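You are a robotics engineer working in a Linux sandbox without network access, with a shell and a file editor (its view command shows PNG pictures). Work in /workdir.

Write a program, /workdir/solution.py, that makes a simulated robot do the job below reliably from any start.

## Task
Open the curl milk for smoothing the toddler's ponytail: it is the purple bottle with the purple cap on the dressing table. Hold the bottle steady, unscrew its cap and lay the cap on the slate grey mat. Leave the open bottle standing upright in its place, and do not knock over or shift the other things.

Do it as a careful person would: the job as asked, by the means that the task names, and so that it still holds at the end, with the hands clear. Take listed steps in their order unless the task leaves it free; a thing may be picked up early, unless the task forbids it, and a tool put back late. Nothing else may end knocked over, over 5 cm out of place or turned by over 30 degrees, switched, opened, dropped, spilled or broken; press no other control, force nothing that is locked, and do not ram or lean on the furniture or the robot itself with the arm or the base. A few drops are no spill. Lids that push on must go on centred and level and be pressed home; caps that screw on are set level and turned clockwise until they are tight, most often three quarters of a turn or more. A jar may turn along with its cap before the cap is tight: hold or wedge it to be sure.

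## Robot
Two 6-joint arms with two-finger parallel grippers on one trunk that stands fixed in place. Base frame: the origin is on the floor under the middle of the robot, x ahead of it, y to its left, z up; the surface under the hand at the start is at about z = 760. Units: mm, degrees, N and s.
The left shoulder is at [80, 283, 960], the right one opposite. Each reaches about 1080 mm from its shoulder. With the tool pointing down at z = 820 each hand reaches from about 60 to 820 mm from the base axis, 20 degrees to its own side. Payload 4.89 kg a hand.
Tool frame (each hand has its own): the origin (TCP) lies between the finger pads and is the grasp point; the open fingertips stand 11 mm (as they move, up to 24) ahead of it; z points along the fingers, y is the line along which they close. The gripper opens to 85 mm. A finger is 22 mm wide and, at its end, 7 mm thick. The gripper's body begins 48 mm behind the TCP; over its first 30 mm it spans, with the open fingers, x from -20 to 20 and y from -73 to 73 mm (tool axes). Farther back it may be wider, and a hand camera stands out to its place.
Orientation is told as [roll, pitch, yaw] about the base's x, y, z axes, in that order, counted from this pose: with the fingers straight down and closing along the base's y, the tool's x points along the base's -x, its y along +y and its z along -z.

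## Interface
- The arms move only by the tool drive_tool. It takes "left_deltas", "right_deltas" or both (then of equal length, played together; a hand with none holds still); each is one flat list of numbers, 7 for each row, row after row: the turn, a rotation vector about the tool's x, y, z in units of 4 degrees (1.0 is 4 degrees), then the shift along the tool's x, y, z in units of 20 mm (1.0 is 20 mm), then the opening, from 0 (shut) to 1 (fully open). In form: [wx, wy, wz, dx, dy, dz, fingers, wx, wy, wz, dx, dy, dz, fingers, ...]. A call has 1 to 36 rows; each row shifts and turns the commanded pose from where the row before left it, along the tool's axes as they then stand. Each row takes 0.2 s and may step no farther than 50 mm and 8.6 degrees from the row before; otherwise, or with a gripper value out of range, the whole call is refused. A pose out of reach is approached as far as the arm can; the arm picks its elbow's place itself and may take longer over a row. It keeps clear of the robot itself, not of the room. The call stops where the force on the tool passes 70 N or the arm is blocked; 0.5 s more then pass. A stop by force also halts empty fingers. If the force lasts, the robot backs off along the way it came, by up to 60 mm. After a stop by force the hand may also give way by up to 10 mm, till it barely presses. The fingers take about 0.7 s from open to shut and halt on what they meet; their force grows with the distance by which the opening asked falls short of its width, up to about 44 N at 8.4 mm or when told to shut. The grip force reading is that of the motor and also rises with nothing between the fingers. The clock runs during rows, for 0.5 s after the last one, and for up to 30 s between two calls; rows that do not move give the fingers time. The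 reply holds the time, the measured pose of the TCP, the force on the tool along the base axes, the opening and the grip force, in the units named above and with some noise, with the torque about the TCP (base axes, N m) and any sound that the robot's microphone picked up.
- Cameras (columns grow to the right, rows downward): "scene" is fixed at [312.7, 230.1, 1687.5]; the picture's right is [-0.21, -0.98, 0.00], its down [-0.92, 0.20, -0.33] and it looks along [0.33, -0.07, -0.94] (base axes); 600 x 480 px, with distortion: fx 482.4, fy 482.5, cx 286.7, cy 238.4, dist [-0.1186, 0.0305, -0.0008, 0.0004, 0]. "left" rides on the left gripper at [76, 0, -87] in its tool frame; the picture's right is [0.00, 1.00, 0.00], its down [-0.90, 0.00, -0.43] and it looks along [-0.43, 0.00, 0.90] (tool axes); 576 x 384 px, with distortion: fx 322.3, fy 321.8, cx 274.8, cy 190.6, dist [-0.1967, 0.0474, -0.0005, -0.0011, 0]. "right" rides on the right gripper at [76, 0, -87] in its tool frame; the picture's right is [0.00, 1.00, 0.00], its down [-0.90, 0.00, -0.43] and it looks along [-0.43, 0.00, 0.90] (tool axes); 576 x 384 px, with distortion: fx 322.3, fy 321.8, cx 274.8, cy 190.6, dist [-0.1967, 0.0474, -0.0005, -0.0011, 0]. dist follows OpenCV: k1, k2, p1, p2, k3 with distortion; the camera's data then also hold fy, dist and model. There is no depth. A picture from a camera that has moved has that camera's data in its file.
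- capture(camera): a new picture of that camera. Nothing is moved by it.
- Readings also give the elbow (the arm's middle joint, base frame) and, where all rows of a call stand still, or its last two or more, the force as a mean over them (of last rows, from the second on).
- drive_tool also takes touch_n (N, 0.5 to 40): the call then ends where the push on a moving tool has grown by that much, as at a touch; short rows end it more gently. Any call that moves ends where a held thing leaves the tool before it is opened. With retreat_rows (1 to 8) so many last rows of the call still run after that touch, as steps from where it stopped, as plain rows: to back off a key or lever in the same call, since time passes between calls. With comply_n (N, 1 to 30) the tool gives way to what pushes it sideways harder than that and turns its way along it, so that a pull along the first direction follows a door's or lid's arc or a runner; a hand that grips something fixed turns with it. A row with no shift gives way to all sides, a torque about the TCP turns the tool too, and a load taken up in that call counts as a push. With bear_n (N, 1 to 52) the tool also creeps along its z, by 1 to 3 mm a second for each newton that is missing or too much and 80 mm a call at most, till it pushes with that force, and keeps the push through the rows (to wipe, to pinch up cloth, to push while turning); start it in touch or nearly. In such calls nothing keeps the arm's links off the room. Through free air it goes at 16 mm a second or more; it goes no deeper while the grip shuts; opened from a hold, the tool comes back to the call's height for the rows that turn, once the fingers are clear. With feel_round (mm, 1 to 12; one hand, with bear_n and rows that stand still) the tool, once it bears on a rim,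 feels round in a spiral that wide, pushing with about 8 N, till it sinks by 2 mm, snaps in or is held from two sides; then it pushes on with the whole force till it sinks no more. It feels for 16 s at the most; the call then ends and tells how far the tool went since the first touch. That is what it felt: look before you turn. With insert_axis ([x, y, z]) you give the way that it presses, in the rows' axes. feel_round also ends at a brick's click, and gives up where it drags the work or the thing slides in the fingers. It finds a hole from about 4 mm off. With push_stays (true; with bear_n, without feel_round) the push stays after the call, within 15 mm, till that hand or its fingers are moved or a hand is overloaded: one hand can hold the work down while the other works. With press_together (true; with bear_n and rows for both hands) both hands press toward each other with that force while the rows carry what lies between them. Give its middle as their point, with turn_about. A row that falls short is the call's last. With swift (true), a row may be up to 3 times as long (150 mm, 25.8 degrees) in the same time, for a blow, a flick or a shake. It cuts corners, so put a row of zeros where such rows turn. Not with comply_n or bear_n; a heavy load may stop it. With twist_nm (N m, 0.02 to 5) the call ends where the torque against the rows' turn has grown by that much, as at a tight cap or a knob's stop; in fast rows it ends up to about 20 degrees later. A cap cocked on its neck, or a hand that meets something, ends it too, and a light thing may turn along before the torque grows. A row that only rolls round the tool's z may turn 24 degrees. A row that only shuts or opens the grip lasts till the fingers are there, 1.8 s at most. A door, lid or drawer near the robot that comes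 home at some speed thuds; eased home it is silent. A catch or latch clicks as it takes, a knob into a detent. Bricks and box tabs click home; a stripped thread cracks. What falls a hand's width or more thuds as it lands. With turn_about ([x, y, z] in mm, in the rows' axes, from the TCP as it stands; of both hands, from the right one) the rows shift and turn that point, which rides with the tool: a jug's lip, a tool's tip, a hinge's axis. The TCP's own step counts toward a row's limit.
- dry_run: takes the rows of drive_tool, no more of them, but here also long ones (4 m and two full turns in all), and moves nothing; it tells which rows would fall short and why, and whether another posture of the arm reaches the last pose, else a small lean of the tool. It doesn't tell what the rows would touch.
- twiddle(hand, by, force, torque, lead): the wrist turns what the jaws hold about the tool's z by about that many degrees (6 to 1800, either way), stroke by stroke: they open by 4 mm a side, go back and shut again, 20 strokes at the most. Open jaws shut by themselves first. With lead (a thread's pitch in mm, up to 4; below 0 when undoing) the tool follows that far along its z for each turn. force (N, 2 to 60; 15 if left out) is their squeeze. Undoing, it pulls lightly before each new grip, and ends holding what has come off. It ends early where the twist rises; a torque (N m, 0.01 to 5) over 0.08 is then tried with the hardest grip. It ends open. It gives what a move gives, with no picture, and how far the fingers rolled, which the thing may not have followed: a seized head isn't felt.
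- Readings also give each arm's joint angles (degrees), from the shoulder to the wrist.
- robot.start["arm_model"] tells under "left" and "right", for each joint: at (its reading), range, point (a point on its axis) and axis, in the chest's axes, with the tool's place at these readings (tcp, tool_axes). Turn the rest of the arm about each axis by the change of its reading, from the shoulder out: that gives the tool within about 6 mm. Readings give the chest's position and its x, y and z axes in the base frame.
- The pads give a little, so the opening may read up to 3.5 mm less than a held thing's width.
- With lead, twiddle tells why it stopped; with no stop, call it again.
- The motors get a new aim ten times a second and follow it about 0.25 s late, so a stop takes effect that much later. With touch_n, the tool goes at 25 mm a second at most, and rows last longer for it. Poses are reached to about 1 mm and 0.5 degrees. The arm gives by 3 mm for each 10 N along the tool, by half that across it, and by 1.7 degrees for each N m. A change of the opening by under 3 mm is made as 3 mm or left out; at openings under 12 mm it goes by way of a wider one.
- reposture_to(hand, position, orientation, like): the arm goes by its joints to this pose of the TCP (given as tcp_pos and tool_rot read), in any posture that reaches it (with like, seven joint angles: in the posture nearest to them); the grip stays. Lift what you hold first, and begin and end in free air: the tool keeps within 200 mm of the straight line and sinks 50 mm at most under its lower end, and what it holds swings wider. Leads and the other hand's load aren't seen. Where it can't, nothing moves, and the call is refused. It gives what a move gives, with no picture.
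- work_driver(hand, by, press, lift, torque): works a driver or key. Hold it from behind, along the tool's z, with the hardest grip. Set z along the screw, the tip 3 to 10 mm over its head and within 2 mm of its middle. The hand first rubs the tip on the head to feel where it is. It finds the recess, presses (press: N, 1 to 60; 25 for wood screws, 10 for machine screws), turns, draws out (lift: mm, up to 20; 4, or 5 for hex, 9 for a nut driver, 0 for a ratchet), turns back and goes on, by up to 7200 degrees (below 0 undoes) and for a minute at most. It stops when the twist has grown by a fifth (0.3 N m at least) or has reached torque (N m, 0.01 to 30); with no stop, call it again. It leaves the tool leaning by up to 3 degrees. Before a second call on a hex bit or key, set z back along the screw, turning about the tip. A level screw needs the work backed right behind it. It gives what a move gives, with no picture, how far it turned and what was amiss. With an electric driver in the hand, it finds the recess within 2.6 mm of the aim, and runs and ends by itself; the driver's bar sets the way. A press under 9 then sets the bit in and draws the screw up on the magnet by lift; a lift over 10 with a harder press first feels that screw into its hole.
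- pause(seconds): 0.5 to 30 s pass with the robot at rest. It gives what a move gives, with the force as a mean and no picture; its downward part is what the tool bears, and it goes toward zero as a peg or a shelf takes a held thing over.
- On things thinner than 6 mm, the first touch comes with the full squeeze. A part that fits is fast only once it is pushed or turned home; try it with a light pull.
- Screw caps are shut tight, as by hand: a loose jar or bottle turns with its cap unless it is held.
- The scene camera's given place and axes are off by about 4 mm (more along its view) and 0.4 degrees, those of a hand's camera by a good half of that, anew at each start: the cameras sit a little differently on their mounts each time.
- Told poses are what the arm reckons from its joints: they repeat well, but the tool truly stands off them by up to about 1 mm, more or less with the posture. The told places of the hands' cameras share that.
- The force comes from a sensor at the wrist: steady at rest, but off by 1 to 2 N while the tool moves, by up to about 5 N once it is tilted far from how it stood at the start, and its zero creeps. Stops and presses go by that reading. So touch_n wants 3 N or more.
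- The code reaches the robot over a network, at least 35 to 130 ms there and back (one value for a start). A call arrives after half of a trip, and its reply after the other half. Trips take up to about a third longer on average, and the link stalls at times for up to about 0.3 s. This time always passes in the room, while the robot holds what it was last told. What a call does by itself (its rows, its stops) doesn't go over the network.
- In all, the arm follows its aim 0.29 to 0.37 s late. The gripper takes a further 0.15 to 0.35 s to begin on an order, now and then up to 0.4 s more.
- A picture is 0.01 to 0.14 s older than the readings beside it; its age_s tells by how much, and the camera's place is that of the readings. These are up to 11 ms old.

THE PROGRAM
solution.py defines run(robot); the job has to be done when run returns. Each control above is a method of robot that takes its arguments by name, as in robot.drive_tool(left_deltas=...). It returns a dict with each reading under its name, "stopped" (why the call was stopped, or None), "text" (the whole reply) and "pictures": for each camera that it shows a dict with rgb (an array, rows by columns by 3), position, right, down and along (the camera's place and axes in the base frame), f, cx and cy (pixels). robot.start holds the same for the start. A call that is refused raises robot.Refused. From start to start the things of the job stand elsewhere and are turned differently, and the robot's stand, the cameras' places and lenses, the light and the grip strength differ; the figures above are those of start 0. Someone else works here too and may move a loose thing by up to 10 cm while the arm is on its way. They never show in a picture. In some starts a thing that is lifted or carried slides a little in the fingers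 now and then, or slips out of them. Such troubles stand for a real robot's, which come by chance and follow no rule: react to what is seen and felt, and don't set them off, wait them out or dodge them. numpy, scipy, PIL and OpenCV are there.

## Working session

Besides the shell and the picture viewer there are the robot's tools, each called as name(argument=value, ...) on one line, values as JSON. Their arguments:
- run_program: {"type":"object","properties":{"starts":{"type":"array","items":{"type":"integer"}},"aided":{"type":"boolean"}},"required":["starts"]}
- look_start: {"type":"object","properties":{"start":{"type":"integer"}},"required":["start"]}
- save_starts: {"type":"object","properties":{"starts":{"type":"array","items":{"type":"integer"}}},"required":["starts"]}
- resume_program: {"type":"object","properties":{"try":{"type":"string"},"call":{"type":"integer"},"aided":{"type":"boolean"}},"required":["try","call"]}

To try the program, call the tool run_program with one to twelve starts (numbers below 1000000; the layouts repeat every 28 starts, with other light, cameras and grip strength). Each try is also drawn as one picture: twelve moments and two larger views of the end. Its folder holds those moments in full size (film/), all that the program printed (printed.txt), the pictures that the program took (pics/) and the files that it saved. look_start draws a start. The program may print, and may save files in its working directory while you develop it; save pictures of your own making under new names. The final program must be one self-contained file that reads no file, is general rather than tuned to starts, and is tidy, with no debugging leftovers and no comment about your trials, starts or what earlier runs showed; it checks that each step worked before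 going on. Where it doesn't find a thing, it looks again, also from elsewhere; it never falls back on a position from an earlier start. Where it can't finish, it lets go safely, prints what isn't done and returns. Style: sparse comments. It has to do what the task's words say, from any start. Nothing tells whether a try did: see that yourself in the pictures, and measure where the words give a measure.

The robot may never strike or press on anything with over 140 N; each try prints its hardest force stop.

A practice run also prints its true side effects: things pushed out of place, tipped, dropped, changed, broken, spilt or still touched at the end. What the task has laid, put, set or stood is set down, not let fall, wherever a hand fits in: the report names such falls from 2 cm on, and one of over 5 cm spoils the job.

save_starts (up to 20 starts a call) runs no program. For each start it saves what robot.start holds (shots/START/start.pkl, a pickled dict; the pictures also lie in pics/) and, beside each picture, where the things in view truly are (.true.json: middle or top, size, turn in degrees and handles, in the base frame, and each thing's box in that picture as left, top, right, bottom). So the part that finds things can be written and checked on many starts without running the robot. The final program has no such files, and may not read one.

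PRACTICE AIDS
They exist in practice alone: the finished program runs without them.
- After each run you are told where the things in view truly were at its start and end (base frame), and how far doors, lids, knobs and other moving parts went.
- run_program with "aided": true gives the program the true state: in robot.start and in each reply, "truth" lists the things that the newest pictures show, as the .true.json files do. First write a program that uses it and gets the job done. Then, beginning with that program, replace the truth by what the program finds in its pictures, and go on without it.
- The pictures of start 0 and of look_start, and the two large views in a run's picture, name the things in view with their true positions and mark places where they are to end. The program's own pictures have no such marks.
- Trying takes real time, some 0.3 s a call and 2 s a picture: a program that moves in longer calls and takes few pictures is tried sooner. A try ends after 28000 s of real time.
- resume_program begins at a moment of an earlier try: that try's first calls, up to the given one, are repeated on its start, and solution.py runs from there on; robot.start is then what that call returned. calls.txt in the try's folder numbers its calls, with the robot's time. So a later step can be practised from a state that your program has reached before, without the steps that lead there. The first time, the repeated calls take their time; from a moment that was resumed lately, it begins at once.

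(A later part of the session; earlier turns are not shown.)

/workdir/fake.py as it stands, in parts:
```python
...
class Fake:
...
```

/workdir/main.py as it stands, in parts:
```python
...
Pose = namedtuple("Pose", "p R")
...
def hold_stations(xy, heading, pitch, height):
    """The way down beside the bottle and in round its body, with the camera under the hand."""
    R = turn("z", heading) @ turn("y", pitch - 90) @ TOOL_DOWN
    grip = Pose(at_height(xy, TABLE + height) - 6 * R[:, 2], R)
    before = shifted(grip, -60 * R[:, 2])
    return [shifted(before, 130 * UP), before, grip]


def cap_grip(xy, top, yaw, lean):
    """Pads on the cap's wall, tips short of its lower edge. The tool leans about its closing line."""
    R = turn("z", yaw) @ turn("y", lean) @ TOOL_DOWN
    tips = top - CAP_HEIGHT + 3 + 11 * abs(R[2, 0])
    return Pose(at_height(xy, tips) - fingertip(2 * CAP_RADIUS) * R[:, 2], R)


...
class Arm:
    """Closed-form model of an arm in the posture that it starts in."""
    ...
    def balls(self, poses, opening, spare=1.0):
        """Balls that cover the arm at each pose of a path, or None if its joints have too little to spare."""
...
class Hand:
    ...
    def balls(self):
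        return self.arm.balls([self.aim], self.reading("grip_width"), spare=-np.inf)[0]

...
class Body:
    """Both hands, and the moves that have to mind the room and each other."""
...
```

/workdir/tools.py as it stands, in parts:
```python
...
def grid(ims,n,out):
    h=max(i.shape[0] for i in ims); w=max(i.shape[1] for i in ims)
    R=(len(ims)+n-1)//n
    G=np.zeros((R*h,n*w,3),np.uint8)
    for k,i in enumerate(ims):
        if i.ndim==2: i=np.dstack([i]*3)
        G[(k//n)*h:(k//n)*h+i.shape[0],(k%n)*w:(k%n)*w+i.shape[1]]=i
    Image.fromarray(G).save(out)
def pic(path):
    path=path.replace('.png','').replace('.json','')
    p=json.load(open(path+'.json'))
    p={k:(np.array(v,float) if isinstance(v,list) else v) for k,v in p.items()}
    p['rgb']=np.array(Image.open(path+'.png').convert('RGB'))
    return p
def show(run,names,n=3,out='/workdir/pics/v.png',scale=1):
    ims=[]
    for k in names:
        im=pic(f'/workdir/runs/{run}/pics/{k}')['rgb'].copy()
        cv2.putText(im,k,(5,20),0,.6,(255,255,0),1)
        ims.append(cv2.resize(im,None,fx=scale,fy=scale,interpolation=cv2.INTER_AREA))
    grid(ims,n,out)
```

run_program(starts=[116,130,132,136,119,124])

```text
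start 116: the program ran to its end; ended at 292 s after 159 calls; force stops 0; side effects: none; picture: runs/007_start116/film.png
truly, at the start (base frame, mm): purple curl milk bottle middle [732.0, 79.0, 849.0], turned 120.0 degrees; slate grey heat mat top [474.0, 106.0, 765.0], turned -45.0 degrees; brown bottle cap middle [671.0, -70.0, 953.0], turned -15.0 degrees; hair dryer switch middle [453.0, 8.0, 957.0], slid to -0.0 (shut 0.0, open 24.0); dark red hair dryer middle [443.0, -1.0, 932.0], turned 55.0 degrees; black bottle cap middle [667.0, 11.0, 917.0], turned -80.0 degrees; spray can button middle [752.0, -87.0, 908.0], slid to -0.0 (shut 0.0, open 3.0); pine green shampoo bottle middle [671.0, -70.0, 861.0], turned -15.0 degrees; black bottle cap middle [748.0, -4.0, 889.0], turned 105.0 degrees; grey balm cap middle [709.0, -61.0, 839.0], turned -15.0 degrees; purple bottle cap middle [732.0, 79.0, 931.0], turned 120.0 degrees; yellow jar lid middle [554.0, -64.0, 791.0], turned -15.0 degrees; black bottle cap middle [793.0, -22.0, 909.0], turned -115.0 degrees; dark olive lotion bottle middle [667.0, 11.0, 844.0], turned -80.0 degrees; yellow-lidded pomade jar middle [554.0, -64.0, 777.0], turned -15.0 degrees; spiral dryer stand middle [416.0, -37.0, 839.0], turned -45.0 degrees
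truly, at the end (base frame, mm): purple curl milk bottle middle [733.0, 77.0, 849.0], turned 118.0 degrees; slate grey heat mat top [474.0, 106.0, 765.0], turned -45.0 degrees; dark red hair dryer middle [443.0, -1.0, 932.0], turned 55.0 degrees; hair dryer switch middle [453.0, 8.0, 957.0], slid to -0.0 (shut 0.0, open 24.0); purple bottle cap middle [431.0, 145.0, 775.0], turned -118.0 degrees
truly, parts that move: hair dryer switch slides from 0 (shut) to 24 (open) mm: -0 at the start, -0 to -0 on the way, -0 at the end; spray can button slides from 0 (shut) to 3 (open) mm: -0 at the start, -0 to -0 on the way, -0 at the end
Setback: the right arm fell short of its aim.

start 130: the program ran to its end; ended at 305 s after 158 calls; force stops 0; side effects: none; picture: runs/007_start130/film.png
truly, at the start (base frame, mm): purple curl milk bottle middle [727.0, 83.0, 849.0], turned -48.0 degrees; slate grey heat mat top [474.0, 106.0, 765.0], turned -45.0 degrees; brown bottle cap middle [671.0, -70.0, 953.0], turned -15.0 degrees; spray can button middle [752.0, -87.0, 908.0], slid to -0.0 (shut 0.0, open 3.0); hair dryer switch middle [453.0, 8.0, 957.0], slid to -0.0 (shut 0.0, open 24.0); black bottle cap middle [667.0, 11.0, 917.0], turned -80.0 degrees; dark red hair dryer middle [443.0, -1.0, 932.0], turned 55.0 degrees; pink silk peony middle [870.0, -219.0, 937.0], turned -18.0 degrees; pine green shampoo bottle middle [671.0, -70.0, 861.0], turned -15.0 degrees; brown jar lid middle [828.0, -147.0, 897.0], turned -15.0 degrees; grey balm cap middle [709.0, -61.0, 839.0], turned -15.0 degrees; black bottle cap middle [748.0, -4.0, 889.0], turned 105.0 degrees; black bottle cap middle [793.0, -23.0, 909.0], turned -115.0 degrees;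 hair dryer plug middle [750.0, 325.0, 808.0], turned -45.0 degrees; white cream jar middle [828.0, -147.0, 884.0], turned -15.0 degrees; pale blue dry shampoo can middle [752.0, -87.0, 829.0], turned -33.0 degrees
truly, at the end (base frame, mm): purple curl milk bottle middle [726.0, 81.0, 849.0], turned -47.0 degrees; slate grey heat mat top [474.0, 106.0, 765.0], turned -45.0 degrees; dark red hair dryer middle [443.0, -1.0, 932.0], turned 55.0 degrees; hair dryer switch middle [453.0, 8.0, 957.0], slid to -0.0 (shut 0.0, open 24.0); purple bottle cap middle [429.0, 137.0, 775.0], turned 71.0 degrees
truly, parts that move: spray can button slides from 0 (shut) to 3 (open) mm: -0 at the start, -0 to -0 on the way, -0 at the end; hair dryer switch slides from 0 (shut) to 24 (open) mm: -0 at the start, -0 to -0 on the way, -0 at the end
Setback: the right arm fell short of its aim.

start 132: the program ran to its end; ended at 218 s after 108 calls; force stops 0; side effects: none; picture: runs/007_start132/film.png
truly, at the start (base frame, mm): purple curl milk bottle middle [701.0, 112.0, 849.0], turned -79.0 degrees; slate grey heat mat top [474.0, 106.0, 765.0], turned -45.0 degrees; brown bottle cap middle [671.0, -70.0, 953.0], turned -15.0 degrees; hair dryer switch middle [453.0, 8.0, 957.0], slid to -0.0 (shut 0.0, open 24.0); dark red hair dryer middle [443.0, -1.0, 932.0], turned 55.0 degrees; black bottle cap middle [667.0, 11.0, 917.0], turned -80.0 degrees; spray can button middle [752.0, -87.0, 908.0], slid to -0.0 (shut 0.0, open 3.0); pine green shampoo bottle middle [671.0, -70.0, 861.0], turned -15.0 degrees; purple bottle cap middle [701.0, 112.0, 931.0], turned -79.0 degrees; black bottle cap middle [748.0, -4.0, 889.0], turned 105.0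 degrees; grey balm cap middle [709.0, -61.0, 839.0], turned -15.0 degrees; yellow jar lid middle [554.0, -64.0, 791.0], turned -15.0 degrees; pink silk peony middle [870.0, -219.0, 937.0], turned -18.0 degrees; black bottle cap middle [793.0, -23.0, 909.0], turned -115.0 degrees; dark olive lotion bottle middle [667.0, 11.0, 844.0], turned -80.0 degrees; brown jar lid middle [828.0, -147.0, 897.0], turned -15.0 degrees
truly, at the end (base frame, mm): purple curl milk bottle middle [698.0, 110.0, 849.0], turned -81.0 degrees; slate grey heat mat top [474.0, 106.0, 765.0], turned -45.0 degrees; dark red hair dryer middle [443.0, -1.0, 932.0], turned 55.0 degrees; hair dryer switch middle [453.0, 8.0, 957.0], slid to -0.0 (shut 0.0, open 24.0); purple bottle cap middle [426.0, 121.0, 775.0], turned 37.0 degrees
truly, parts that move: hair dryer switch slides from 0 (shut) to 24 (open) mm: -0 at the start, -0 to -0 on the way, -0 at the end; spray can button slides from 0 (shut) to 3 (open) mm: -0 at the start, -0 to -0 on the way, -0 at the end; rose hair slide tongue turns from 0 (shut) to 45 (open) degrees: -0 at the start, -0 to -0 on the way, -0 at the end

start 136: the program ran to its end; ended at 204 s after 102 calls; force stops 0; side effects: none; picture: runs/007_start136/film.png
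truly, at the start (base frame, mm): purple curl milk bottle middle [606.0, -220.0, 849.0], turned -38.0 degrees; slate grey heat mat top [509.0, 71.0, 765.0], turned -45.0 degrees; hair dryer switch middle [488.0, -27.0, 957.0], slid to -0.0 (shut 0.0, open 24.0); dark red hair dryer middle [478.0, -36.0, 932.0], turned 55.0 degrees; black bottle cap middle [702.0, -24.0, 917.0], turned -80.0 degrees; brown bottle cap middle [707.0, -105.0, 953.0], turned -15.0 degrees; purple bottle cap middle [606.0, -220.0, 931.0], turned -38.0 degrees; grey tablet middle [764.0, -686.0, 856.0], turned 6.0 degrees; black hair slide middle [535.0, 85.0, 767.0], turned 50.0 degrees; dark olive lotion bottle middle [702.0, -24.0, 844.0], turned -80.0 degrees; silver bangle middle [575.0, 91.0, 767.0], turned -45.0 degrees; black bottle cap middle [783.0, -40.0, 889.0], turned 105.0 degrees; rose hair slide middle [576.0, 47.0, 767.0], turned 3.0 degrees; slate grey heat mat middle [548.0, 100.0, 762.0], turned -45.0 degrees; white bottle cap middle [849.0, 71.0, 913.0], turned -45.0 degrees; pink silk peony middle [905.0, -254.0, 937.0], turned -18.0 degrees
truly, at the end (base frame, mm): purple curl milk bottle middle [608.0, -219.0, 849.0], turned -39.0 degrees; slate grey heat mat top [509.0, 71.0, 765.0], turned -45.0 degrees; dark red hair dryer middle [478.0, -36.0, 932.0], turned 55.0 degrees; hair dryer switch middle [488.0, -27.0, 957.0], slid to -0.0 (shut 0.0, open 24.0)
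truly, parts that move: hair dryer switch slides from 0 (shut) to 24 (open) mm: -0 at the start, -0 to -0 on the way, -0 at the end; high chair tray slides from 0 (shut) to 70 (open) mm: 0 at the start, 0 to 0 on the way, 0 at the end; spray can button slides from 0 (shut) to 3 (open) mm: -0 at the start, -0 to -0 on the way, -0 at the end

start 119: the program ran to its end; ended at 216 s after 103 calls; force stops 0; side effects: none; picture: runs/007_start119/film.png
truly, at the start (base frame, mm): purple curl milk bottle middle [745.0, 162.0, 849.0], turned -29.0 degrees; slate grey heat mat top [509.0, 141.0, 765.0], turned -45.0 degrees; hair dryer switch middle [488.0, 43.0, 957.0], slid to -0.0 (shut 0.0, open 24.0); brown bottle cap middle [707.0, -35.0, 953.0], turned -15.0 degrees; dark red hair dryer middle [478.0, 34.0, 932.0], turned 55.0 degrees; black bottle cap middle [702.0, 46.0, 917.0], turned -80.0 degrees; pine green shampoo bottle middle [707.0, -35.0, 861.0], turned -15.0 degrees; spray can button middle [787.0, -52.0, 908.0], slid to -0.0 (shut 0.0, open 3.0); purple bottle cap middle [745.0, 162.0, 931.0], turned -29.0 degrees; yellow jar lid middle [589.0, -28.0, 791.0], turned -15.0 degrees; grey balm cap middle [745.0, -26.0, 839.0], turned -15.0 degrees; spiral dryer stand middle [452.0, -2.0, 839.0], turned -45.0 degrees; black hair slide middle [535.0, 155.0, 767.0], turned 50.0 degrees; yellow-lidded pomade jar middle [589.0, -28.0, 777.0], turned -15.0 degrees; slate grey heat mat middle [548.0, 170.0, 762.0], turned -45.0 degrees; black bottle cap middle [783.0, 31.0, 889.0], turned 105.0 degrees
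truly, at the end (base frame, mm): purple curl milk bottle middle [745.0, 160.0, 849.0], turned -29.0 degrees; slate grey heat mat top [509.0, 141.0, 765.0], turned -45.0 degrees; hair dryer switch middle [488.0, 43.0, 957.0], slid to -0.0 (shut 0.0, open 24.0); dark red hair dryer middle [478.0, 34.0, 932.0], turned 55.0 degrees; purple bottle cap middle [455.0, 169.0, 775.0], turned 48.0 degrees
truly, parts that move: hair dryer switch slides from 0 (shut) to 24 (open) mm: -0 at the start, -0 to -0 on the way, -0 at the end; spray can button slides from 0 (shut) to 3 (open) mm: -0 at the start, -0 to -0 on the way, -0 at the end; rose hair slide tongue turns from 0 (shut) to 45 (open) degrees: -0 at the start, -0 to -0 on the way, -0 at the end

start 124: the program ran to its end; ended at 304 s after 160 calls; force stops 0; side effects: none; picture: runs/007_start124/film.png
truly, at the start (base frame, mm): purple curl milk bottle middle [735.0, 146.0, 849.0], turned -35.0 degrees; slate grey heat mat top [474.0, 106.0, 765.0], turned -45.0 degrees; brown bottle cap middle [671.0, -70.0, 953.0], turned -15.0 degrees; black bottle cap middle [667.0, 11.0, 917.0], turned -80.0 degrees; spray can button middle [752.0, -87.0, 908.0], slid to -0.0 (shut 0.0, open 3.0); pine green shampoo bottle middle [671.0, -70.0, 861.0], turned -15.0 degrees; hair dryer switch middle [453.0, 8.0, 957.0], slid to -0.0 (shut 0.0, open 24.0); dark red hair dryer middle [443.0, -1.0, 932.0], turned 55.0 degrees; black bottle cap middle [748.0, -4.0, 889.0], turned 105.0 degrees; grey balm cap middle [709.0, -61.0, 839.0], turned -15.0 degrees; black bottle cap middle [793.0, -23.0, 909.0], turned -115.0 degrees; pink silk peony middle [870.0, -219.0, 937.0], turned -18.0 degrees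; brown jar lid middle [828.0, -147.0, 897.0], turned -15.0 degrees; white cream jar middle [828.0, -147.0, 884.0], turned -15.0 degrees; pale blue dry shampoo can middle [752.0, -87.0, 829.0], turned -33.0 degrees; dark olive lotion bottle middle [667.0, 11.0, 844.0], turned -80.0 degrees
truly, at the end (base frame, mm): purple curl milk bottle middle [735.0, 145.0, 849.0], turned -34.0 degrees; slate grey heat mat top [474.0, 106.0, 765.0], turned -45.0 degrees; dark red hair dryer middle [443.0, -1.0, 932.0], turned 55.0 degrees; hair dryer switch middle [453.0, 8.0, 957.0], slid to -0.0 (shut 0.0, open 24.0); purple bottle cap middle [424.0, 138.0, 775.0], turned 101.0 degrees
truly, parts that move: spray can button slides from 0 (shut) to 3 (open) mm: -0 at the start, -0 to -0 on the way, -0 at the end; hair dryer switch slides from 0 (shut) to 24 (open) mm: -0 at the start, -0 to -0 on the way, -0 at the end
Setback: the right arm fell short of its aim.
```

```bash
cd /workdir && for s in 116 130 124; do echo == $s; grep -n -B6 -A6 SETBACK runs/007_start$s/log.txt | cut -c1-420; grep CHOSEN runs/007_start$s/log.txt; done
```

```text
== 116
77-  154.0 unscrew.lift_cap.feel r 14 [736.6  72.6 964.7] err [-1.2 -0.8 -0.6] [-0.2  0.3  0.2] F [ 0.3 -0.5 -0.2] w 31.4 33.3  
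78-  156.1 unscrew.lift_cap.go r 6 [ 736.4   72.6 1005.7] err [-1.4 -0.8 -0.6] [-0.2  0.3  0.2] F [ 0.5 -0.6  0.1] w 31.4 33.1  
79-* plan_lay -5 gap 15 (array([425, 135]), 60, 16)
80-  162.2 lay_cap.travel r 25 [ 425.8  139.4 1107.9] err [-2.3 -0.9 -2.1] [0.2 0.1 0.2] F [ 0.2 -0.8 -0.2] w 31.4 32.8  
81-* bare 0.98
82-  163.7 lay_cap.go r 3 [ 425.7  139.1 1108.2] err [-2.4 -1.2 -1.8] [-0.5  0.3  0.1] F [ 0.3 -1.6 -0.8] w 31.4 32.3  
83:SETBACK the right arm fell short of its aim
84-  168.4 lay_cap.approach.feel r 58 [ 426.9  139.7 1013.9] err [ -1.2  -0.6 191.6] [-0.5  0.3  0.2] F [ 0.3 -1.8 -0.3] w 31.4 32.5  ['right hand out of reach, approached as far as the arm can: row 20 (row 20: the arm would meet the other arm; short by 5.0 mm and 0.0 degrees)']
85-  174.1 withdraw.travel r 24 [ 381.6 -356.1 1149.3] err [ 1.6  1.  -0.7] [-0.1  0.1 -0.5] F [-0.3 -0.7 -0.1] w 30.7 32.7  
86-  175.9 withdraw.back_out.grip l 3 [735.2  74.1 870.5] err [ 0.  -0.1  0.6] [0. 0. 0.] F [ 0.5  0.4 -1.1] w 55.9 0.1  
87-  177.8 withdraw.back_out.grip l 3 [735.2  74.1 870.5] err [0. 0. 0.] [0. 0. 0.] F [ 0.6  0.4 -1.1] w 78.1 0.1  
88-  180.2 withdraw.back_out.go l 8 [700.3 116.5 898. ] err [-0.6  0.7  0. ] [0. 0. 0.] F [ 1.   0.2 -1.3] w 78.1 0.0  
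89-  186.1 withdraw.travel l 25 [ 380.9  357.3 1149.9] err [ 0.9  0.4 -0.1] [0.1 0.2 0. ] F [ 0.9 -0.2  0.5] w 78.1 0.1  
* CHOSEN left hold 14 (310, 30, 105) unscrew 23 (270, 16)
== 130
86-  160.3 unscrew r 16 [731.9  76.1 950.7] err [-0.3 -0.7 -0.6] [ 0.1 -0.1  0.1] F [-0.9  1.  -0.4] w 31.2 29.7  
87-  164.1 unscrew.lift_cap.feel r 14 [732.4  76.1 964.8] err [ 0.2 -0.7 -0.5] [ 0.2 -0.2  0.1] F [ 0.  -0.3 -0.6] w 31.2 29.8  
88-  166.3 unscrew.lift_cap.go r 6 [ 732.1   76.4 1006.4] err [-0.1 -0.4  0.1] [ 0.2 -0.2  0.1] F [ 0.  -0.2 -0.8] w 31.2 29.7  
89-* plan_lay -4 gap 17 (array([425, 135]), 60, 16)
90-  172.6 lay_cap.travel r 25 [ 430.   140.1 1112.1] err [ 1.9 -0.2  2.1] [-0.  -0.4  1.1] F [ 0.1 -0.3 -0.2] w 31.2 29.8  
91-* bare 0.98
92:SETBACK the right arm fell short of its aim
93-  173.7 lay_cap.go r 3 [ 430.2  140.3 1112. ] err [2.1 0.  2. ] [-12.4   6.9   1.2] F [ 0.2 -0.1 -0.5] w 31.2 29.9  ['right hand out of reach, approached as far as the arm can: row 1 (row 1: the arm would meet the other arm; short by 0.0 mm and 4.0 degrees)']
94-  178.9 withdraw.travel r 21 [ 382.4 -357.  1150.9] err [ 2.3 -0.1  0.9] [ 0.3 -0.2 -0.5] F [-0.3 -0.3 -0.3] w 31.2 30.0  
95-  181.0 withdraw.back_out.grip l 3 [726.1  82.  860.4] err [-0.1 -0.2  0.9] [ 0.  -0.   0.1] F [-0.1 -1.6  3.4] w 56.9 0.0  
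96-  182.9 withdraw.back_out.grip l 3 [726.1  82.  860.4] err [0. 0. 0.] [-0.   0.  -0.1] F [-0.1 -1.4  3.2] w 78.8 0.1  
97-  185.5 withdraw.back_out.go l 8 [695.6 125.7 888.2] err [-0.6 -0.   0.2] [ 0.  -0.   0.1] F [ 0.  -1.2  3.1] w 78.8 0.0  
98-  191.6 withdraw.travel l 25 [ 379.9  356.6 1148.7] err [-0.2 -0.5 -1.3] [0.1 0.4 0.1] F [-0.1 -0.3 -0.4] w 78.8 0.2  
* CHOSEN left hold 21 (305, 30, 95) unscrew 26 (270, 16)
== 124
73-  159.3 unscrew.lift_cap.feel r 14 [737.5 140.2 965.7] err [-0.2  0.1  0.4] [0.2 0.2 0.1] F [-1.4  0.   0. ] w 31.3 33.5  
74-  161.4 unscrew.lift_cap.go r 6 [ 736.9  139.8 1006.1] err [-0.8 -0.3 -0.2] [0.2 0.2 0.1] F [-1.  -0.6 -0.4] w 31.3 33.9  
75-* plan_lay -3 gap 10 (array([425, 135]), 255, -16)
76-  171.7 lay_cap.travel r 41 [ 425.7  140.3 1109.6] err [-0.9 -0.6 -0.4] [-0.  -0.1 -0.2] F [ 0.  -0.6 -0.3] w 30.9 33.4  
77-* bare 0.98
78-  173.3 lay_cap.go r 3 [ 425.5  140.7 1109.6] err [-1.1 -0.2 -0.4] [-0.   0.2 -0.3] F [-0.1 -0.2 -0.6] w 30.9 33.7  
79:SETBACK the right arm fell short of its aim
80-  177.8 lay_cap.approach.feel r 58 [ 426.1  140.8 1017.8] err [ -0.5  -0.1 195.5] [-0.1  0.2 -0.3] F [ 0.3 -0.1  0.2] w 30.9 34.1  ['right hand out of reach, approached as far as the arm can: row 19 (row 19: the arm would meet the other arm; short by 3.0 mm and 0.0 degrees)']
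81-  183.6 withdraw.travel r 24 [ 380.  -356.5 1151.6] err [-0.2  0.6  1.6] [ 0.1 -0.   0.3] F [-0.9  0.6 -0.3] w 30.9 34.1  
82-  185.5 withdraw.back_out.grip l 3 [734.7 145.3 868.4] err [-0.1  0.   0. ] [0. 0. 0.] F [-0.9  0.8 -0.1] w 56.1 0.1  
83-  187.5 withdraw.back_out.grip l 3 [734.7 145.3 868.4] err [0. 0. 0.] [0. 0. 0.] F [-1.   0.5 -0.4] w 77.9 0.1  
84-  190.0 withdraw.back_out.go l 8 [698.1 181.8 901.1] err [-0.1  0.3  0.2] [-0.  0.  0.] F [-1.1  0.8 -0.3] w 77.9 0.0  
85-  195.6 withdraw.travel l 23 [ 380.1  356.2 1150.1] err [-0.1 -0.7  0.1] [-0.1 -0.  -0.2] F [ 0.4 -0.3 -0.1] w 77.9 0.1  
* CHOSEN left hold 40 (315, 33, 105) unscrew 14 (70, -16)
```

```bash
cd /workdir && cat > t12.py <<'E'
import numpy as np, main as M
from fake import Fake
from scipy.spatial.distance import cdist
np.set_printoptions(suppress=True,precision=0)
b=M.Body(Fake(4)); L,R=[h.arm for h in b.hands]
names=np.concatenate([np.repeat(['upper','knuckle','fore','w1','w2','w3'],M.Arm.COUNTS),['hand']*29])
for lp,hd,pi,rp,yaw,lean in [((735.2,74.1,870.5),310,30,(426.9,139.7,1013.9),60,16),((726.1,82,860.4),305,30,(430.2,140.3,1112),60,1.3),((734.7,145.3,868.4),315,33,(426.1,140.8,1017.8),255,-16)]:
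    l=L.balls([M.Pose(np.array(lp),M.hold_stations((0,0),hd,pi,0)[0].R)],52,-9e9)[0]
    r=R.balls([M.Pose(np.array(rp),M.cap_grip((0,0),0,yaw,lean).R)],31,-9e9)[0]
    g=cdist(l[:,:3],r[:,:3])-l[:,3:]-r[:,3]
    seen=set()
    for k in np.argsort(g.ravel()):
        i,j=np.unravel_index(k,g.shape)
        if (names[i],names[j]) in seen: continue
        seen.add((names[i],names[j])); print(round(g[i,j]),names[i],i,l[i],names[j],j,r[j])
        if len(seen)>3: break
    print()
E
python t12.py; grep -h -A14 "plan_lay" runs/007_start116/log.txt | tail -22 | cut -c1-220; grep -h CHOSEN runs/007*/log.txt
```

```text
20 knuckle 8 [ 349.  254. 1257.   58.] w2 35 [ 440.  177. 1255.   42.]
23 upper 7 [ 349.  254. 1257.   55.] w2 35 [ 440.  177. 1255.   42.]
25 knuckle 8 [ 349.  254. 1257.   58.] w3 37 [ 463.  202. 1266.   42.]
28 upper 7 [ 349.  254. 1257.   55.] w3 37 [ 463.  202. 1266.   42.]

43 knuckle 8 [ 356.  264. 1256.   58.] w3 41 [ 432.  143. 1269.   42.]
45 knuckle 8 [ 356.  264. 1256.   58.] hand 65 [ 389.  174. 1187.   15.]
46 upper 7 [ 356.  264. 1256.   55.] w3 41 [ 432.  143. 1269.   42.]
48 upper 7 [ 356.  264. 1256.   55.] hand 65 [ 389.  174. 1187.   15.]

24 knuckle 8 [ 345.  284. 1276.   58.] w3 37 [ 445.  211. 1270.   42.]
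27 upper 7 [ 345.  284. 1276.   55.] w3 37 [ 445.  211. 1270.   42.]
28 knuckle 8 [ 345.  284. 1276.   58.] w2 36 [ 443.  205. 1250.   42.]
31 upper 7 [ 345.  284. 1276.   55.] w2 36 [ 443.  205. 1250.   42.]

  177.8 withdraw.back_out.grip l 3 [735.2  74.1 870.5] err [0. 0. 0.] [0. 0. 0.] F [ 0.6  0.4 -1.1] w 78.1 0.1  
  180.2 withdraw.back_out.go l 8 [700.3 116.5 898. ] err [-0.6  0.7  0. ] [0. 0. 0.] F [ 1.   0.2 -1.3] w 78.1 0.0  
  186.1 withdraw.travel l 25 [ 380.9  357.3 1149.9] err [ 0.9  0.4 -0.1] [0.1 0.2 0. ] F [ 0.9 -0.2  0.5] w 78.1 0.1  
  187.8 withdraw.grip l 3 [ 380.9  357.3 1149.9] err [0. 0. 0.] [0. 0. 0.] F [ 0.9 -0.3  0.5] w 85.1 0.0  
  190.2 survey l 8 [ 354.4   99.2 1150.1] err [-0.6 -0.8  0.1] [-0.  -0.2  0. ] F [ 0.3  0.2 -0.2] w 85.1 0.1  
  192.0 survey l 4 [ 355.5  205.6 1149.6] err [ 0.5  0.6 -0.4] [ 0.1 -0.  -0. ] F [ 0.5 -0.4  0.5] w 85.1 0.1  
  193.6 survey l 3 [ 354.8  309.5 1150.6] err [-0.2 -0.5  0.6] [-0.1  0.   0.1] F [ 0.3 -0.2  0.8] w 85.1 0.1  
--
* plan_lay 3 gap 17 (array([425, 135]), 90, 16)
  254.1 lay_cap.travel r 30 [ 427.2  139.9 1109.1] err [ 2.2 -1.2 -0.9] [0.3 0.1 0.3] F [ 0.3 -0.9 -0.2] w 30.7 32.5  
* bare 0.96
  255.6 lay_cap.go r 3 [ 427.   140.6 1109.3] err [ 2.  -0.5 -0.7] [0.4 0.1 0.3] F [ 0.  -2.1 -0.7] w 30.7 32.5  
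  268.8 lay_cap.approach.feel r 58 [427.2 140.5 819.3] err [ 2.2 -0.6 -3. ] [0.3 0.1 0.3] F [ 0.4 -1.7 -0.5] w 30.7 32.7  
  273.9 lay_cap.set_down.feel r 28 [427.3 140.  790.6] err [ 2.3 -1.1 10.3] [0.3 0.1 0.3] F [ 0.4 -1.6 -0.3] w 30.7 32.8 stopped in row 23 (right hand): TOUCH 
  275.8 lay_cap.set_down.back_out.grip r 3 [427.3 140.  790.6] err [0. 0. 0.] [0. 0. 0.] F [ 0.7 -1.6 -0.5] w 37.7 0.0  
  277.6 lay_cap.set_down.back_out.grip r 3 [427.3 140.  790.6] err [0. 0. 0.] [0. 0. 0.] F [ 0.2 -1.6 -0.5] w 49.6 0.0  
  279.3 lay_cap.set_down.back_out.go r 4 [425.3 140.9 822.3] err [ 0.3 -0.2 -0. ] [0. 0. 0.] F [ 0.4 -1.5 -1.1] w 49.6 0.0  
  283.1 lay_cap r 15 [ 425.   141.  1109.4] err [ 0.  -0.1 -0.6] [-0.2 -0.2  0.3] F [ 0.2 -0.4 -0.3] w 49.6 0.0  
* fit_outline loose_cap_outline 1 [425 135] [432.7 146. ] d=13.4 c=0.69
  285.1 withdraw.travel l 5 [ 379.9  357.1 1150.5] err [-0.1  0.2  0.5] [0.1 0.  0. ] F [0.6 0.  0.3] w 85.1 0.1  
  290.2 withdraw.travel r 21 [ 381.6 -357.3 1151.1] err [ 1.6 -0.2  1.1] [ 0.1  0.2 -0.4] F [ 0.3 -0.4 -0.6] w 49.6 0.1  
  292.2 withdraw.grip r 3 [ 381.6 -357.3 1151.1] err [0. 0. 0.] [-0.  -0.   0.5] F [ 0.3 -0.4 -0.5] w 85.1 0.0  
* CHOSEN left hold 14 (310, 30, 105) unscrew 23 (270, 16)
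* CHOSEN left hold 42 (300, 33, 105) unscrew 14 (50, -16)
* CHOSEN left hold 40 (315, 33, 105) unscrew 14 (70, -16)
* CHOSEN left hold 21 (305, 30, 95) unscrew 26 (270, 16)
* CHOSEN left hold 42 (290, 33, 105) unscrew 22 (270, 24)
* CHOSEN right hold 55 (110, 33, 95) unscrew 27 (300, -24)
```

View /workdir/runs/007_start136/film.png

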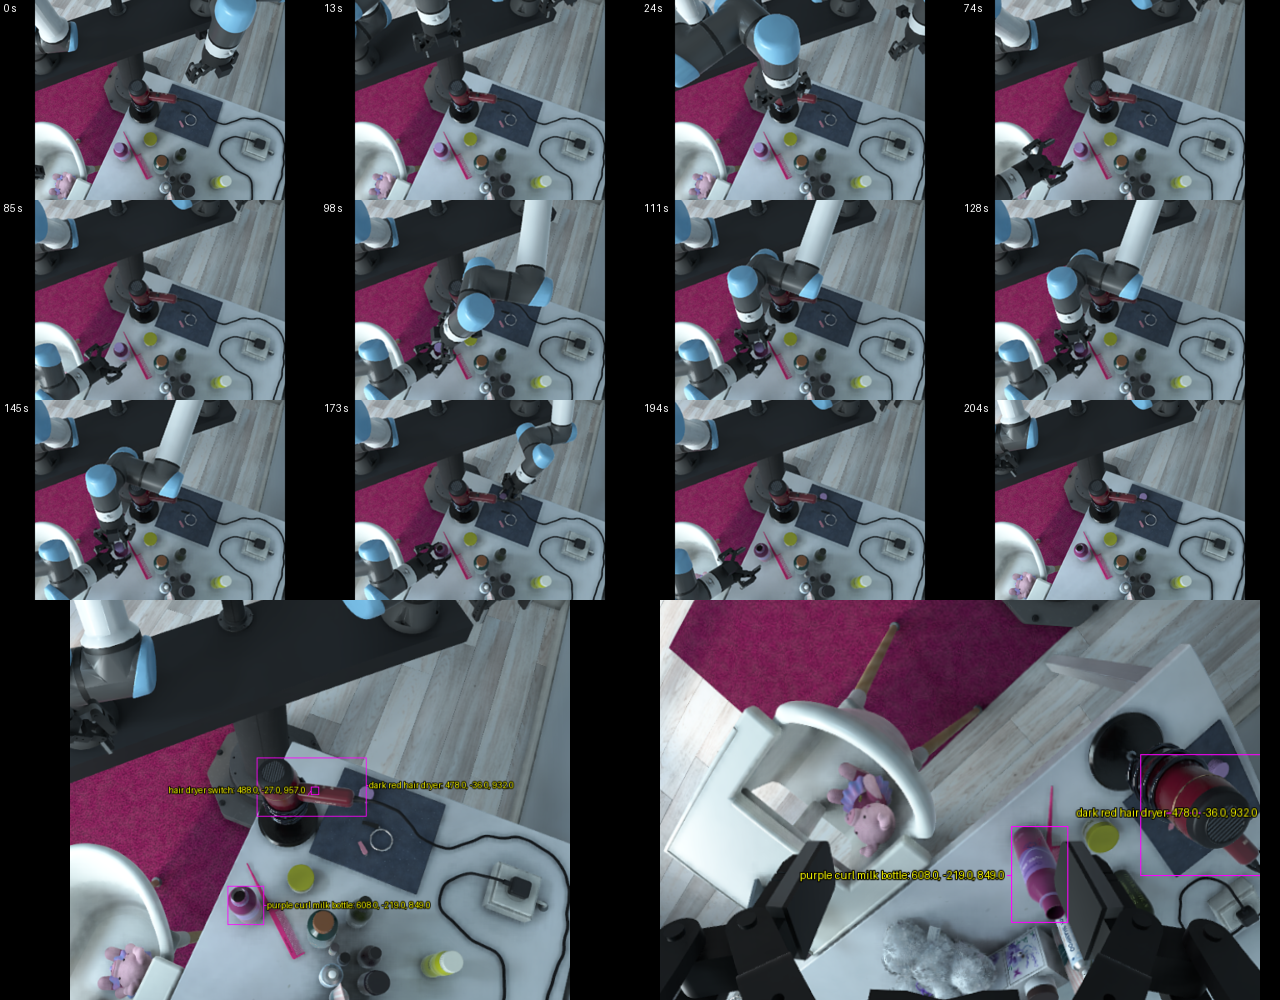

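```bash
cd /workdir && ls runs/007_start116/pics | grep right | grep png | tr '\n' ' '; sed -n 55,78p runs/007_start116/log.txt | cut -c1-200
```

```text
000_right.png 006_right.png 009_right.png 013_right.png 016_right.png 019_right.png 023_right.png 026_right.png 029_right.png 032_right.png 036_right.png 039_right.png 042_right.png 046_right.png 049_right.png 052_right.png 076_right.png 111_right.png 124_right.png 127_right.png 130_right.png 133_right.png 137_right.png 140_right.png 143_right.png 146_right.png 149_right.png 152_right.png 155_right.png 159_right.png 162_right.png 165_right.png 168_right.png 172_right.png 183_right.png   96.8 unscrew.go r 1 [ 731.2   70.5 1003.2] err [-0.1  0.8 -0.1] [-0.  0. -0.] F [ 0.5 -0.1  0.4] w 46.2 0.0  
  99.9 unscrew.approach.feel r 11 [732.2  68.7 948.3] err [ 0.9 -1.  -0. ] [ 0.  0. -0.] F [ 0.1 -0.1  0.7] w 45.9 0.0  
  101.9 unscrew.grip r 3 [729.3  71.1 950.6] err [-2.9  2.4  2.3] [-0.3 -0.3 -0.1] F [-6.9  4.2  4.6] w 31.1 32.6  
  106.0 unscrew r 16 [737.2  72.1 951.3] err [-1.3  1.   2.2] [-0.6  0.1  0.3] F [-1.1  2.4  5.5] w 31.1 33.1  
  107.6 unscrew.lift_cap.feel r 14 [737.4  72.  951.4] err [ -1.1   0.9 -11.7] [-0.5  0.2  0.3] F [-0.8  1.9 -0.7] w 31.1 32.1 stopped in row 5 (right hand): TOUCH 
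  108.7 unscrew.lift_cap.go r 1 [737.6  71.8 951.4] err [ 0.2 -0.2  2.3] [-0.1 -0.1 -0. ] F [-1.8  2.1  3.8] w 31.1 32.6  
  111.0 unscrew.lift_cap.grip r 3 [737.5  71.7 951.4] err [ 0.1 -0.3  2.3] [-0.1 -0.1 -0. ] F [ 0.2 -0.3  0.1] w 46.2 0.1  
  115.0 unscrew r 16 [730.3  70.5 946.4] err [ 0.2 -0.8 -2.7] [ 0.4  0.1 -0.3] F [0.1 0.2 0.6] w 46.2 0.1  
  117.1 unscrew.grip r 3 [729.1  71.6 947.4] err [-1.2  1.1  1. ] [-0.3 -0.3 -0.2] F [-4.2  3.3  1.8] w 31.4 32.8  
  121.1 unscrew r 16 [737.3  72.8 948.2] err [-0.3  0.4 -1.6] [-0.3  0.1 -0.2] F [-1.   2.2 -3.7] w 31.4 32.7  
  122.7 unscrew.lift_cap.feel r 14 [737.8  72.7 949. ] err [  0.2   0.3 -14.8] [-0.3  0.1 -0.2] F [-0.1  0.2 -2.2] w 31.4 32.9 stopped in row 5 (right hand): TOUCH 
  123.8 unscrew.lift_cap.go r 1 [737.7  72.2 949.2] err [-0.1 -0.5 -0.6] [ 0.2 -0.1  0. ] F [ 0.6  1.7 -2.4] w 31.4 32.0  
  125.6 unscrew.lift_cap.grip r 3 [737.7  72.1 950.1] err [-0.1 -0.6  0.3] [ 0.4 -0.1  0.1] F [ 0.2 -0.4  0. ] w 46.2 0.1  
  129.7 unscrew r 16 [729.6  72.5 950.2] err [ 0.4 -0.1  0.4] [ 0.1 -0.2 -0.1] F [0.1 0.1 0.4] w 46.2 0.1  
  131.5 unscrew.grip r 3 [729.5  72.6 950.3] err [-0.1  0.1  0.1] [-0.1 -0.1 -0. ] F [-0.9  1.   0.5] w 31.1 33.2  
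  135.6 unscrew r 16 [736.8  72.3 950.9] err [-0.7 -0.6  0.3] [-0.3  0.2  0.3] F [1.  1.5 3.2] w 31.1 33.0  
  137.5 unscrew.lift_cap.feel r 14 [737.3  72.6 952.6] err [ -0.2  -0.3 -12. ] [-0.3  0.1  0.4] F [-0.2 -0.1 -2.5] w 31.1 32.7 stopped in row 7 (right hand): TOUCH 
  138.5 unscrew.lift_cap.go r 1 [737.1  71.9 951.7] err [-0.2 -0.7  1.1] [-0.1  0.1  0. ] F [0.4 0.5 2.1] w 31.1 33.0  
  140.4 unscrew.lift_cap.grip r 3 [737.1  72.2 950.7] err [-0.2 -0.4  0.1] [0.4 0.4 0. ] F [ 0.3 -0.4  0.2] w 46.2 0.0  
  144.4 unscrew r 16 [730.4  72.9 951.4] err [ 1.1 -0.4  0.8] [ 0.1 -0.5 -0.1] F [ 0.  -0.2  0.4] w 46.2 0.2  
  146.3 unscrew.grip r 3 [730.3  73.  951.4] err [-0.1  0.1  0. ] [-0.1 -0.1 -0. ] F [-0.5  0.2  0.6] w 31.4 32.8  
  150.4 unscrew r 16 [736.2  72.9 950.9] err [-1.6 -0.5 -0.4] [-0.3  0.3  0. ] F [ 0.4 -0.1  3.1] w 31.4 32.9  
  154.0 unscrew.lift_cap.feel r 14 [736.6  72.6 964.7] err [-1.2 -0.8 -0.6] [-0.2  0.3  0.2] F [ 0.3 -0.5 -0.2] w 31.4 33.3  
  156.1 unscrew.lift_cap.go r 6 [ 736.4   72.6 1005.7] err [-1.4 -0.8 -0.6] [-0.2  0.3  0.2] F [ 0.5 -0.6  0.1] w 31.4 33.1  
```

```bash
cd /workdir && python -c "
from tools import *
show('007_start116',['076_right','111_right','124_right','168_right','172_right','183_right'])"
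```

```text
(no output)
```

View /workdir/pics/v.png

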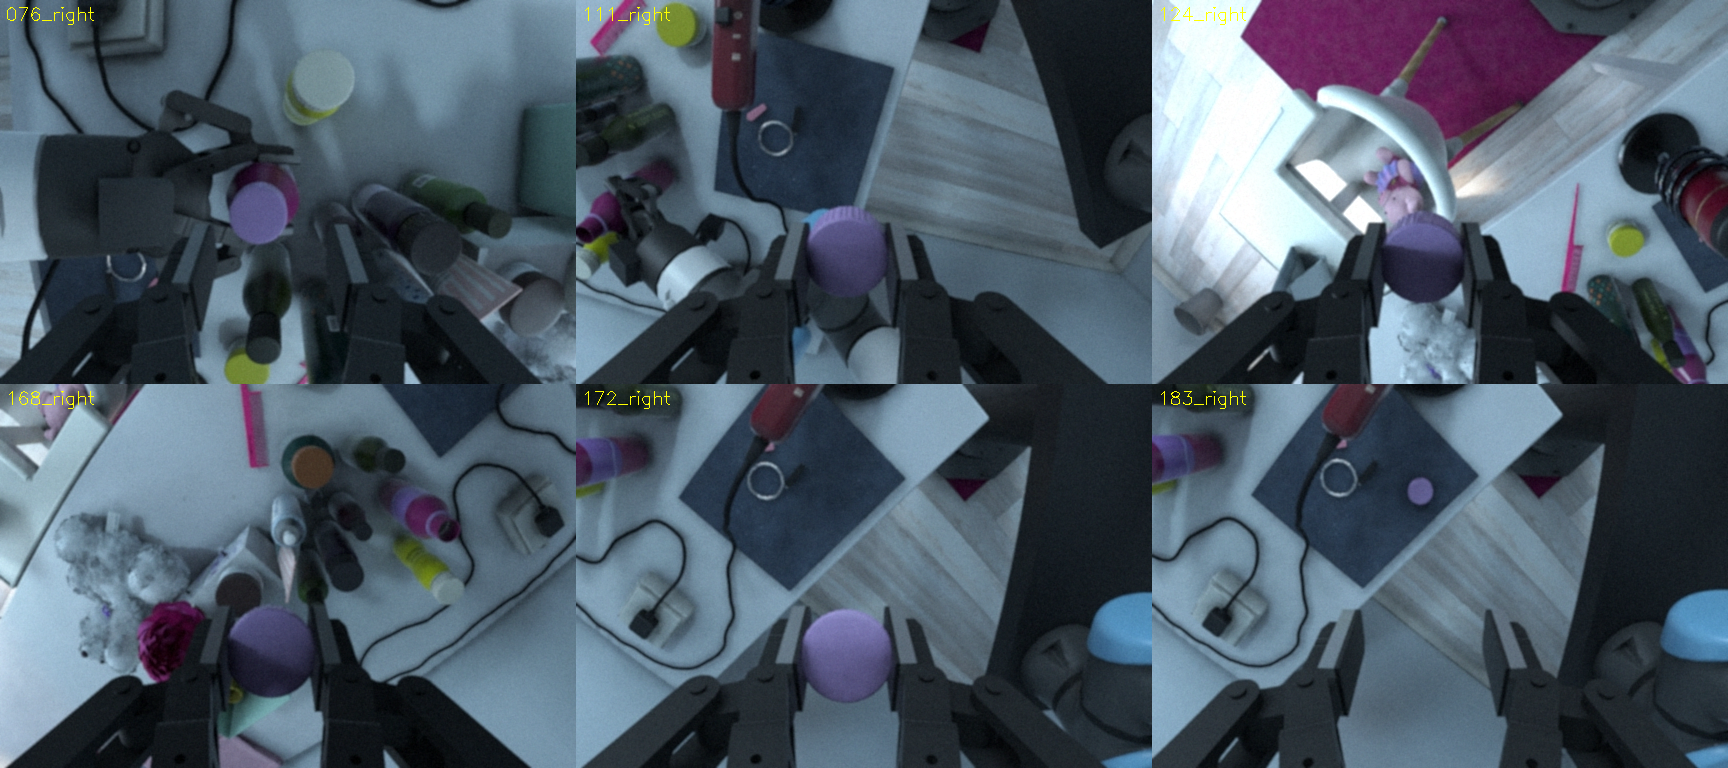

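```bash
cd /workdir && python -c "
from tools import *
import glob
ims=[]
for run in ('007_start116','007_start124','007_start130'):
    fs=sorted(glob.glob(f'runs/{run}/pics/*_right.png'))[17:]
    for f in fs[:18]:
        im=pic(f)['rgb'][180:340,195:355].copy(); cv2.putText(im,f[-13:-10],(2,12),0,.45,(255,255,0),1); ims.append(im)
    while len(ims)%9: ims.append(ims[-1]*0)
grid(ims,9,'pics/v.png')"
```

```text
(no output)
```

View /workdir/pics/v.png

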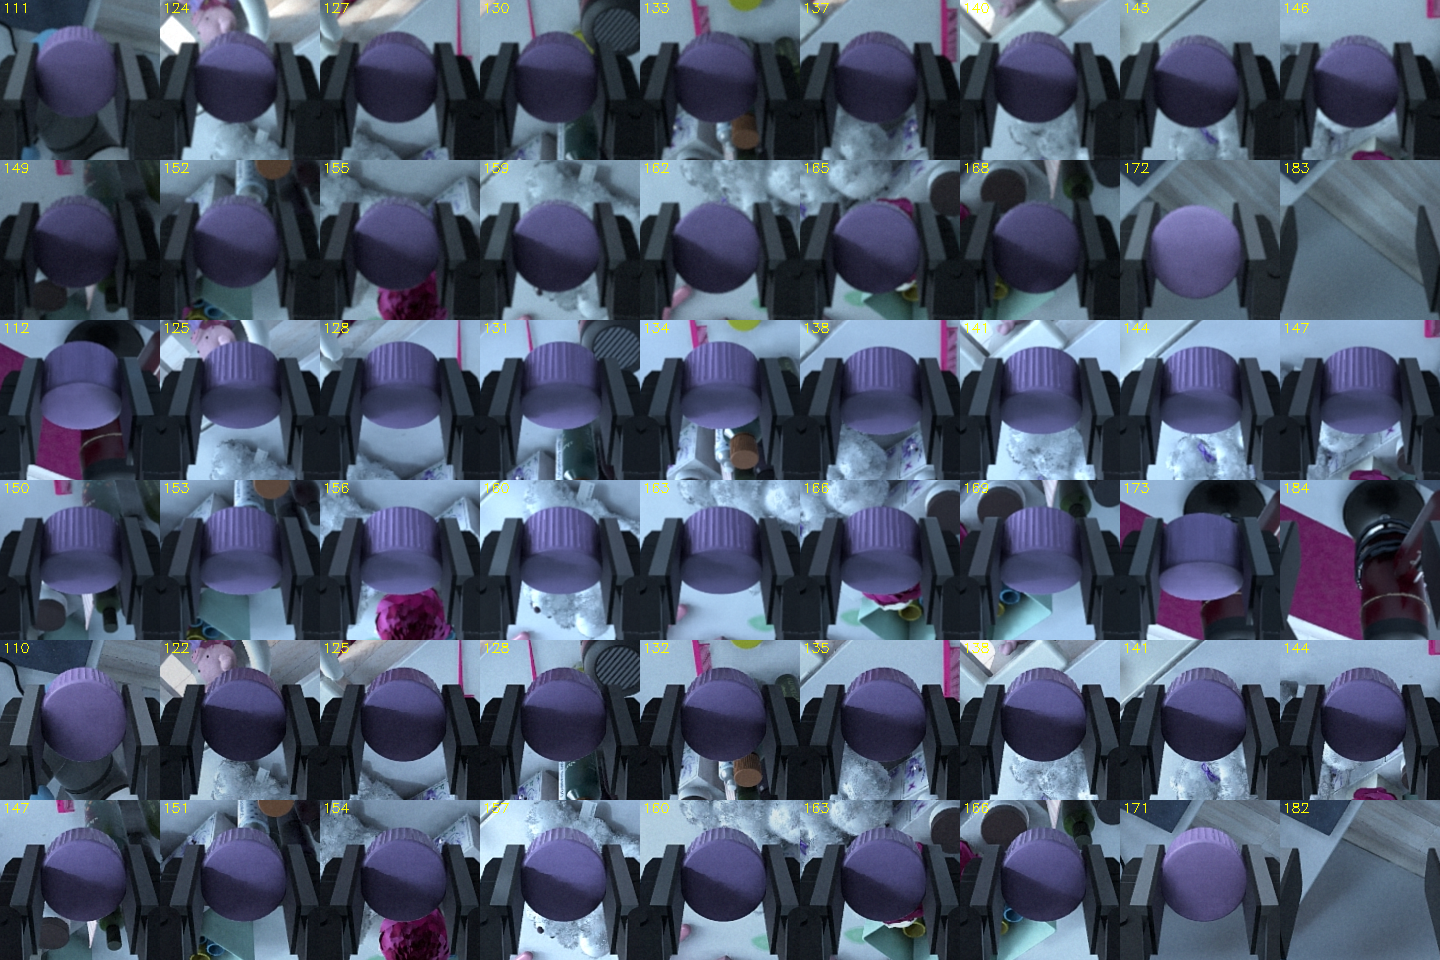

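```bash
cd /workdir && cat t6.py; cat t7.py | head -40; ls cl
```

```text
import pickle,sys,time
from main import *
from tools import load,truth
np.set_printoptions(suppress=True,precision=0,linewidth=200)
d=load(0); arms={h:Arm(d['arm_model'][h],np.array(d['chest position'])) for h in ('left','right')}
names=['up']*8+['elb']*4+['fore']*14+['w1']*6+['w2']*5+['w3']*7+['pad']*12+['kn']*4+['lnk']*8+['palm']*3+['cam','stalk']
def worst(A,st,room,op):
    B=A.balls(through(st,15),op); g=(room.distance(B[...,:3])-B[...,3]).min(0)
    D={n:int(min(x for x,m in zip(g,names) if m==n)) for n in dict.fromkeys(names)}
    return {k:v for k,v in D.items() if v<(70 if k in('up','elb','fore','w1','w2') else 35)}
for f in sys.argv[1:]:
    P,spots,b=pickle.load(open(f'cl/{f}.pkl','rb')); room=Room(P,[a.base for a in arms.values()])
    print('==',f,b)
    for h,o in (('left','right'),('right','left')):
        H,T=arms[h],arms[o]
        hold=plan_hold(H,b,room,T.balls([T.rest()],85)[0])
        if not hold.choice: continue
        print(h,f'hold {hold.score:.0f}/{hold.gap:.0f}',hold.choice[1:],worst(H,hold_stations(*hold.choice),room,78))
        hb=H.balls(hold_stations(*hold.choice)[-1:],52)[0]
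        for lean in (24,-24,32,-32,40,-40):
            u=plan_unscrew(T,b,lean,room,hb)
            if not u.choice: continue
            out=f'   {lean} uns {u.score:.0f}/{u.gap:.0f} {u.choice[1]}'
            for ob in (hb,H.balls([H.rest()],85)[0]):
                l=plan_lay(T,spots,lean,room,np.vstack([ob,bottle_balls(b)]))
                out+=f' | {l.score:.0f}/{l.gap:.0f} {l.choice[0]} {l.choice[1]} {worst(T,lay_stations(*l.choice),room,46)}'.replace("'",'') if l.choice else ' | none'
            print(out)
import pickle,sys,time,glob
from main import *
from tools import load,truth
from scipy.spatial import cKDTree
np.set_printoptions(suppress=True,precision=0,linewidth=200)
d=load(0); arms={h:Arm(d['arm_model'][h],np.array(d['chest position'])) for h in ('left','right')}
names=['up']*8+['elb']*4+['fore']*14+['w1']*6+['w2']*5+['w3']*7+['pad']*12+['kn']*4+['lnk']*8+['palm']*3+['cam','stalk']
Rd=turn('z',55)@turn('y',-9); c=np.array([443,-1,932.])
pts=[np.array([-49.5+r*a,r*b,z]) for a,b in RING for r in (10,20,28,35.5) for z in np.arange(-77.5,78,5)]
pts+=[np.array([x,17*a,8+17*b]) for a,b in RING for x in np.arange(-20,86,5)]
D=np.array(pts)@Rd.T+c
cord=np.array([[501,83,950],[520,110,946],[545,146,905],[570,182,840],[600,228,775]])
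D=np.vstack([D]+[np.linspace(a,b,12) for a,b in zip(cord,cord[1:])]); tree=cKDTree(D)
def true(A,st,off):
    B=A.balls(through(st,15),46); g=(tree.query(B[...,:3]-[*off,0])[0]-B[...,3]).min(0)
    D={n:int(min(x for x,m in zip(g,names) if m==n)) for n in dict.fromkeys(names)}
    return ' '.join(f'{k} {v}' for k,v in D.items() if k in('fore','w1') or v<22)
OFF={'005_start7':(35,35),'005_start17':(35,35),'006_start100':(35,35),'006_start101':(35,35),'006_start105':(70,0),'006_start108':(35,-35)}
if __name__=='__main__':
  A=arms['right']
  for dz in (0,10,20): print('102 contact',dz,true(A,[shifted(p,dz*UP) for p in lay_stations(np.array([425.,120]),90,8)],(0,0)))
  print('7 free',true(A,lay_stations(np.array([455.,150]),270,-16),(35,35)))
  L={}
  for s in range(28):
    t=truth(s); 
    b=[v for k,v in t.items() if 'purple' in k]; m=[v for k,v in t.items() if 'dark red' in k]
    if b and m and b[0]['centre'][1]>0: print(s,b[0]['centre'][:2],np.array(m[0]['centre'][:2])-[443,-1])
  for f in sorted(glob.glob('cl/*.pkl'))[int(sys.argv[1])::2]:
    P,spots,_=pickle.load(open(f,'rb')); off=np.array(OFF.get(f[3:-6],(0,0))); room=Room(P,[a.base for a in arms.values()])
    for b in ([727,84],[708,125]):
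        b=b+off+0.; H,T=arms['left'],arms['right']
        hold=plan_hold(H,b,room,T.balls([T.rest()],85)[0])
        if not hold.choice: print(f,b,'no hold'); continue
        hb=H.balls(hold_stations(*hold.choice)[-1:],52)[0]; out=f'{f[12:-4]} {b} h{hold.gap:.0f}'
        us={lean:plan_unscrew(T,b,lean,room,hb) for lean in (16,-16,24,-24)}
        for ob in (hb,H.balls([H.rest()],85)[0]):
            o=[(joint_score(u,l),u,l) for lean,u in us.items() if u.choice for l in [plan_lay(T,spots,lean,room,np.vstack([ob,bottle_balls(b)]))] if l.choice]
            if not o: out+=' | none'; continue
            _,u,l=max(o,key=lambda a:a[0])
            out+=f' | {l.choice[0]-off} {l.choice[1:]} g{l.gap:.0f} true: {true(T,lay_stations(*l.choice),off)}'
005_start17_0.pkl
005_start7_0.pkl
006_start100_0.pkl
006_start101_0.pkl
006_start102_0.pkl
006_start102_1.pkl
006_start103_0.pkl
006_start104_0.pkl
006_start105_0.pkl
006_start106_0.pkl
006_start107_0.pkl
006_start108_0.pkl
006_start109_0.pkl
006_start110_0.pkl
006_start111_0.pkl
```

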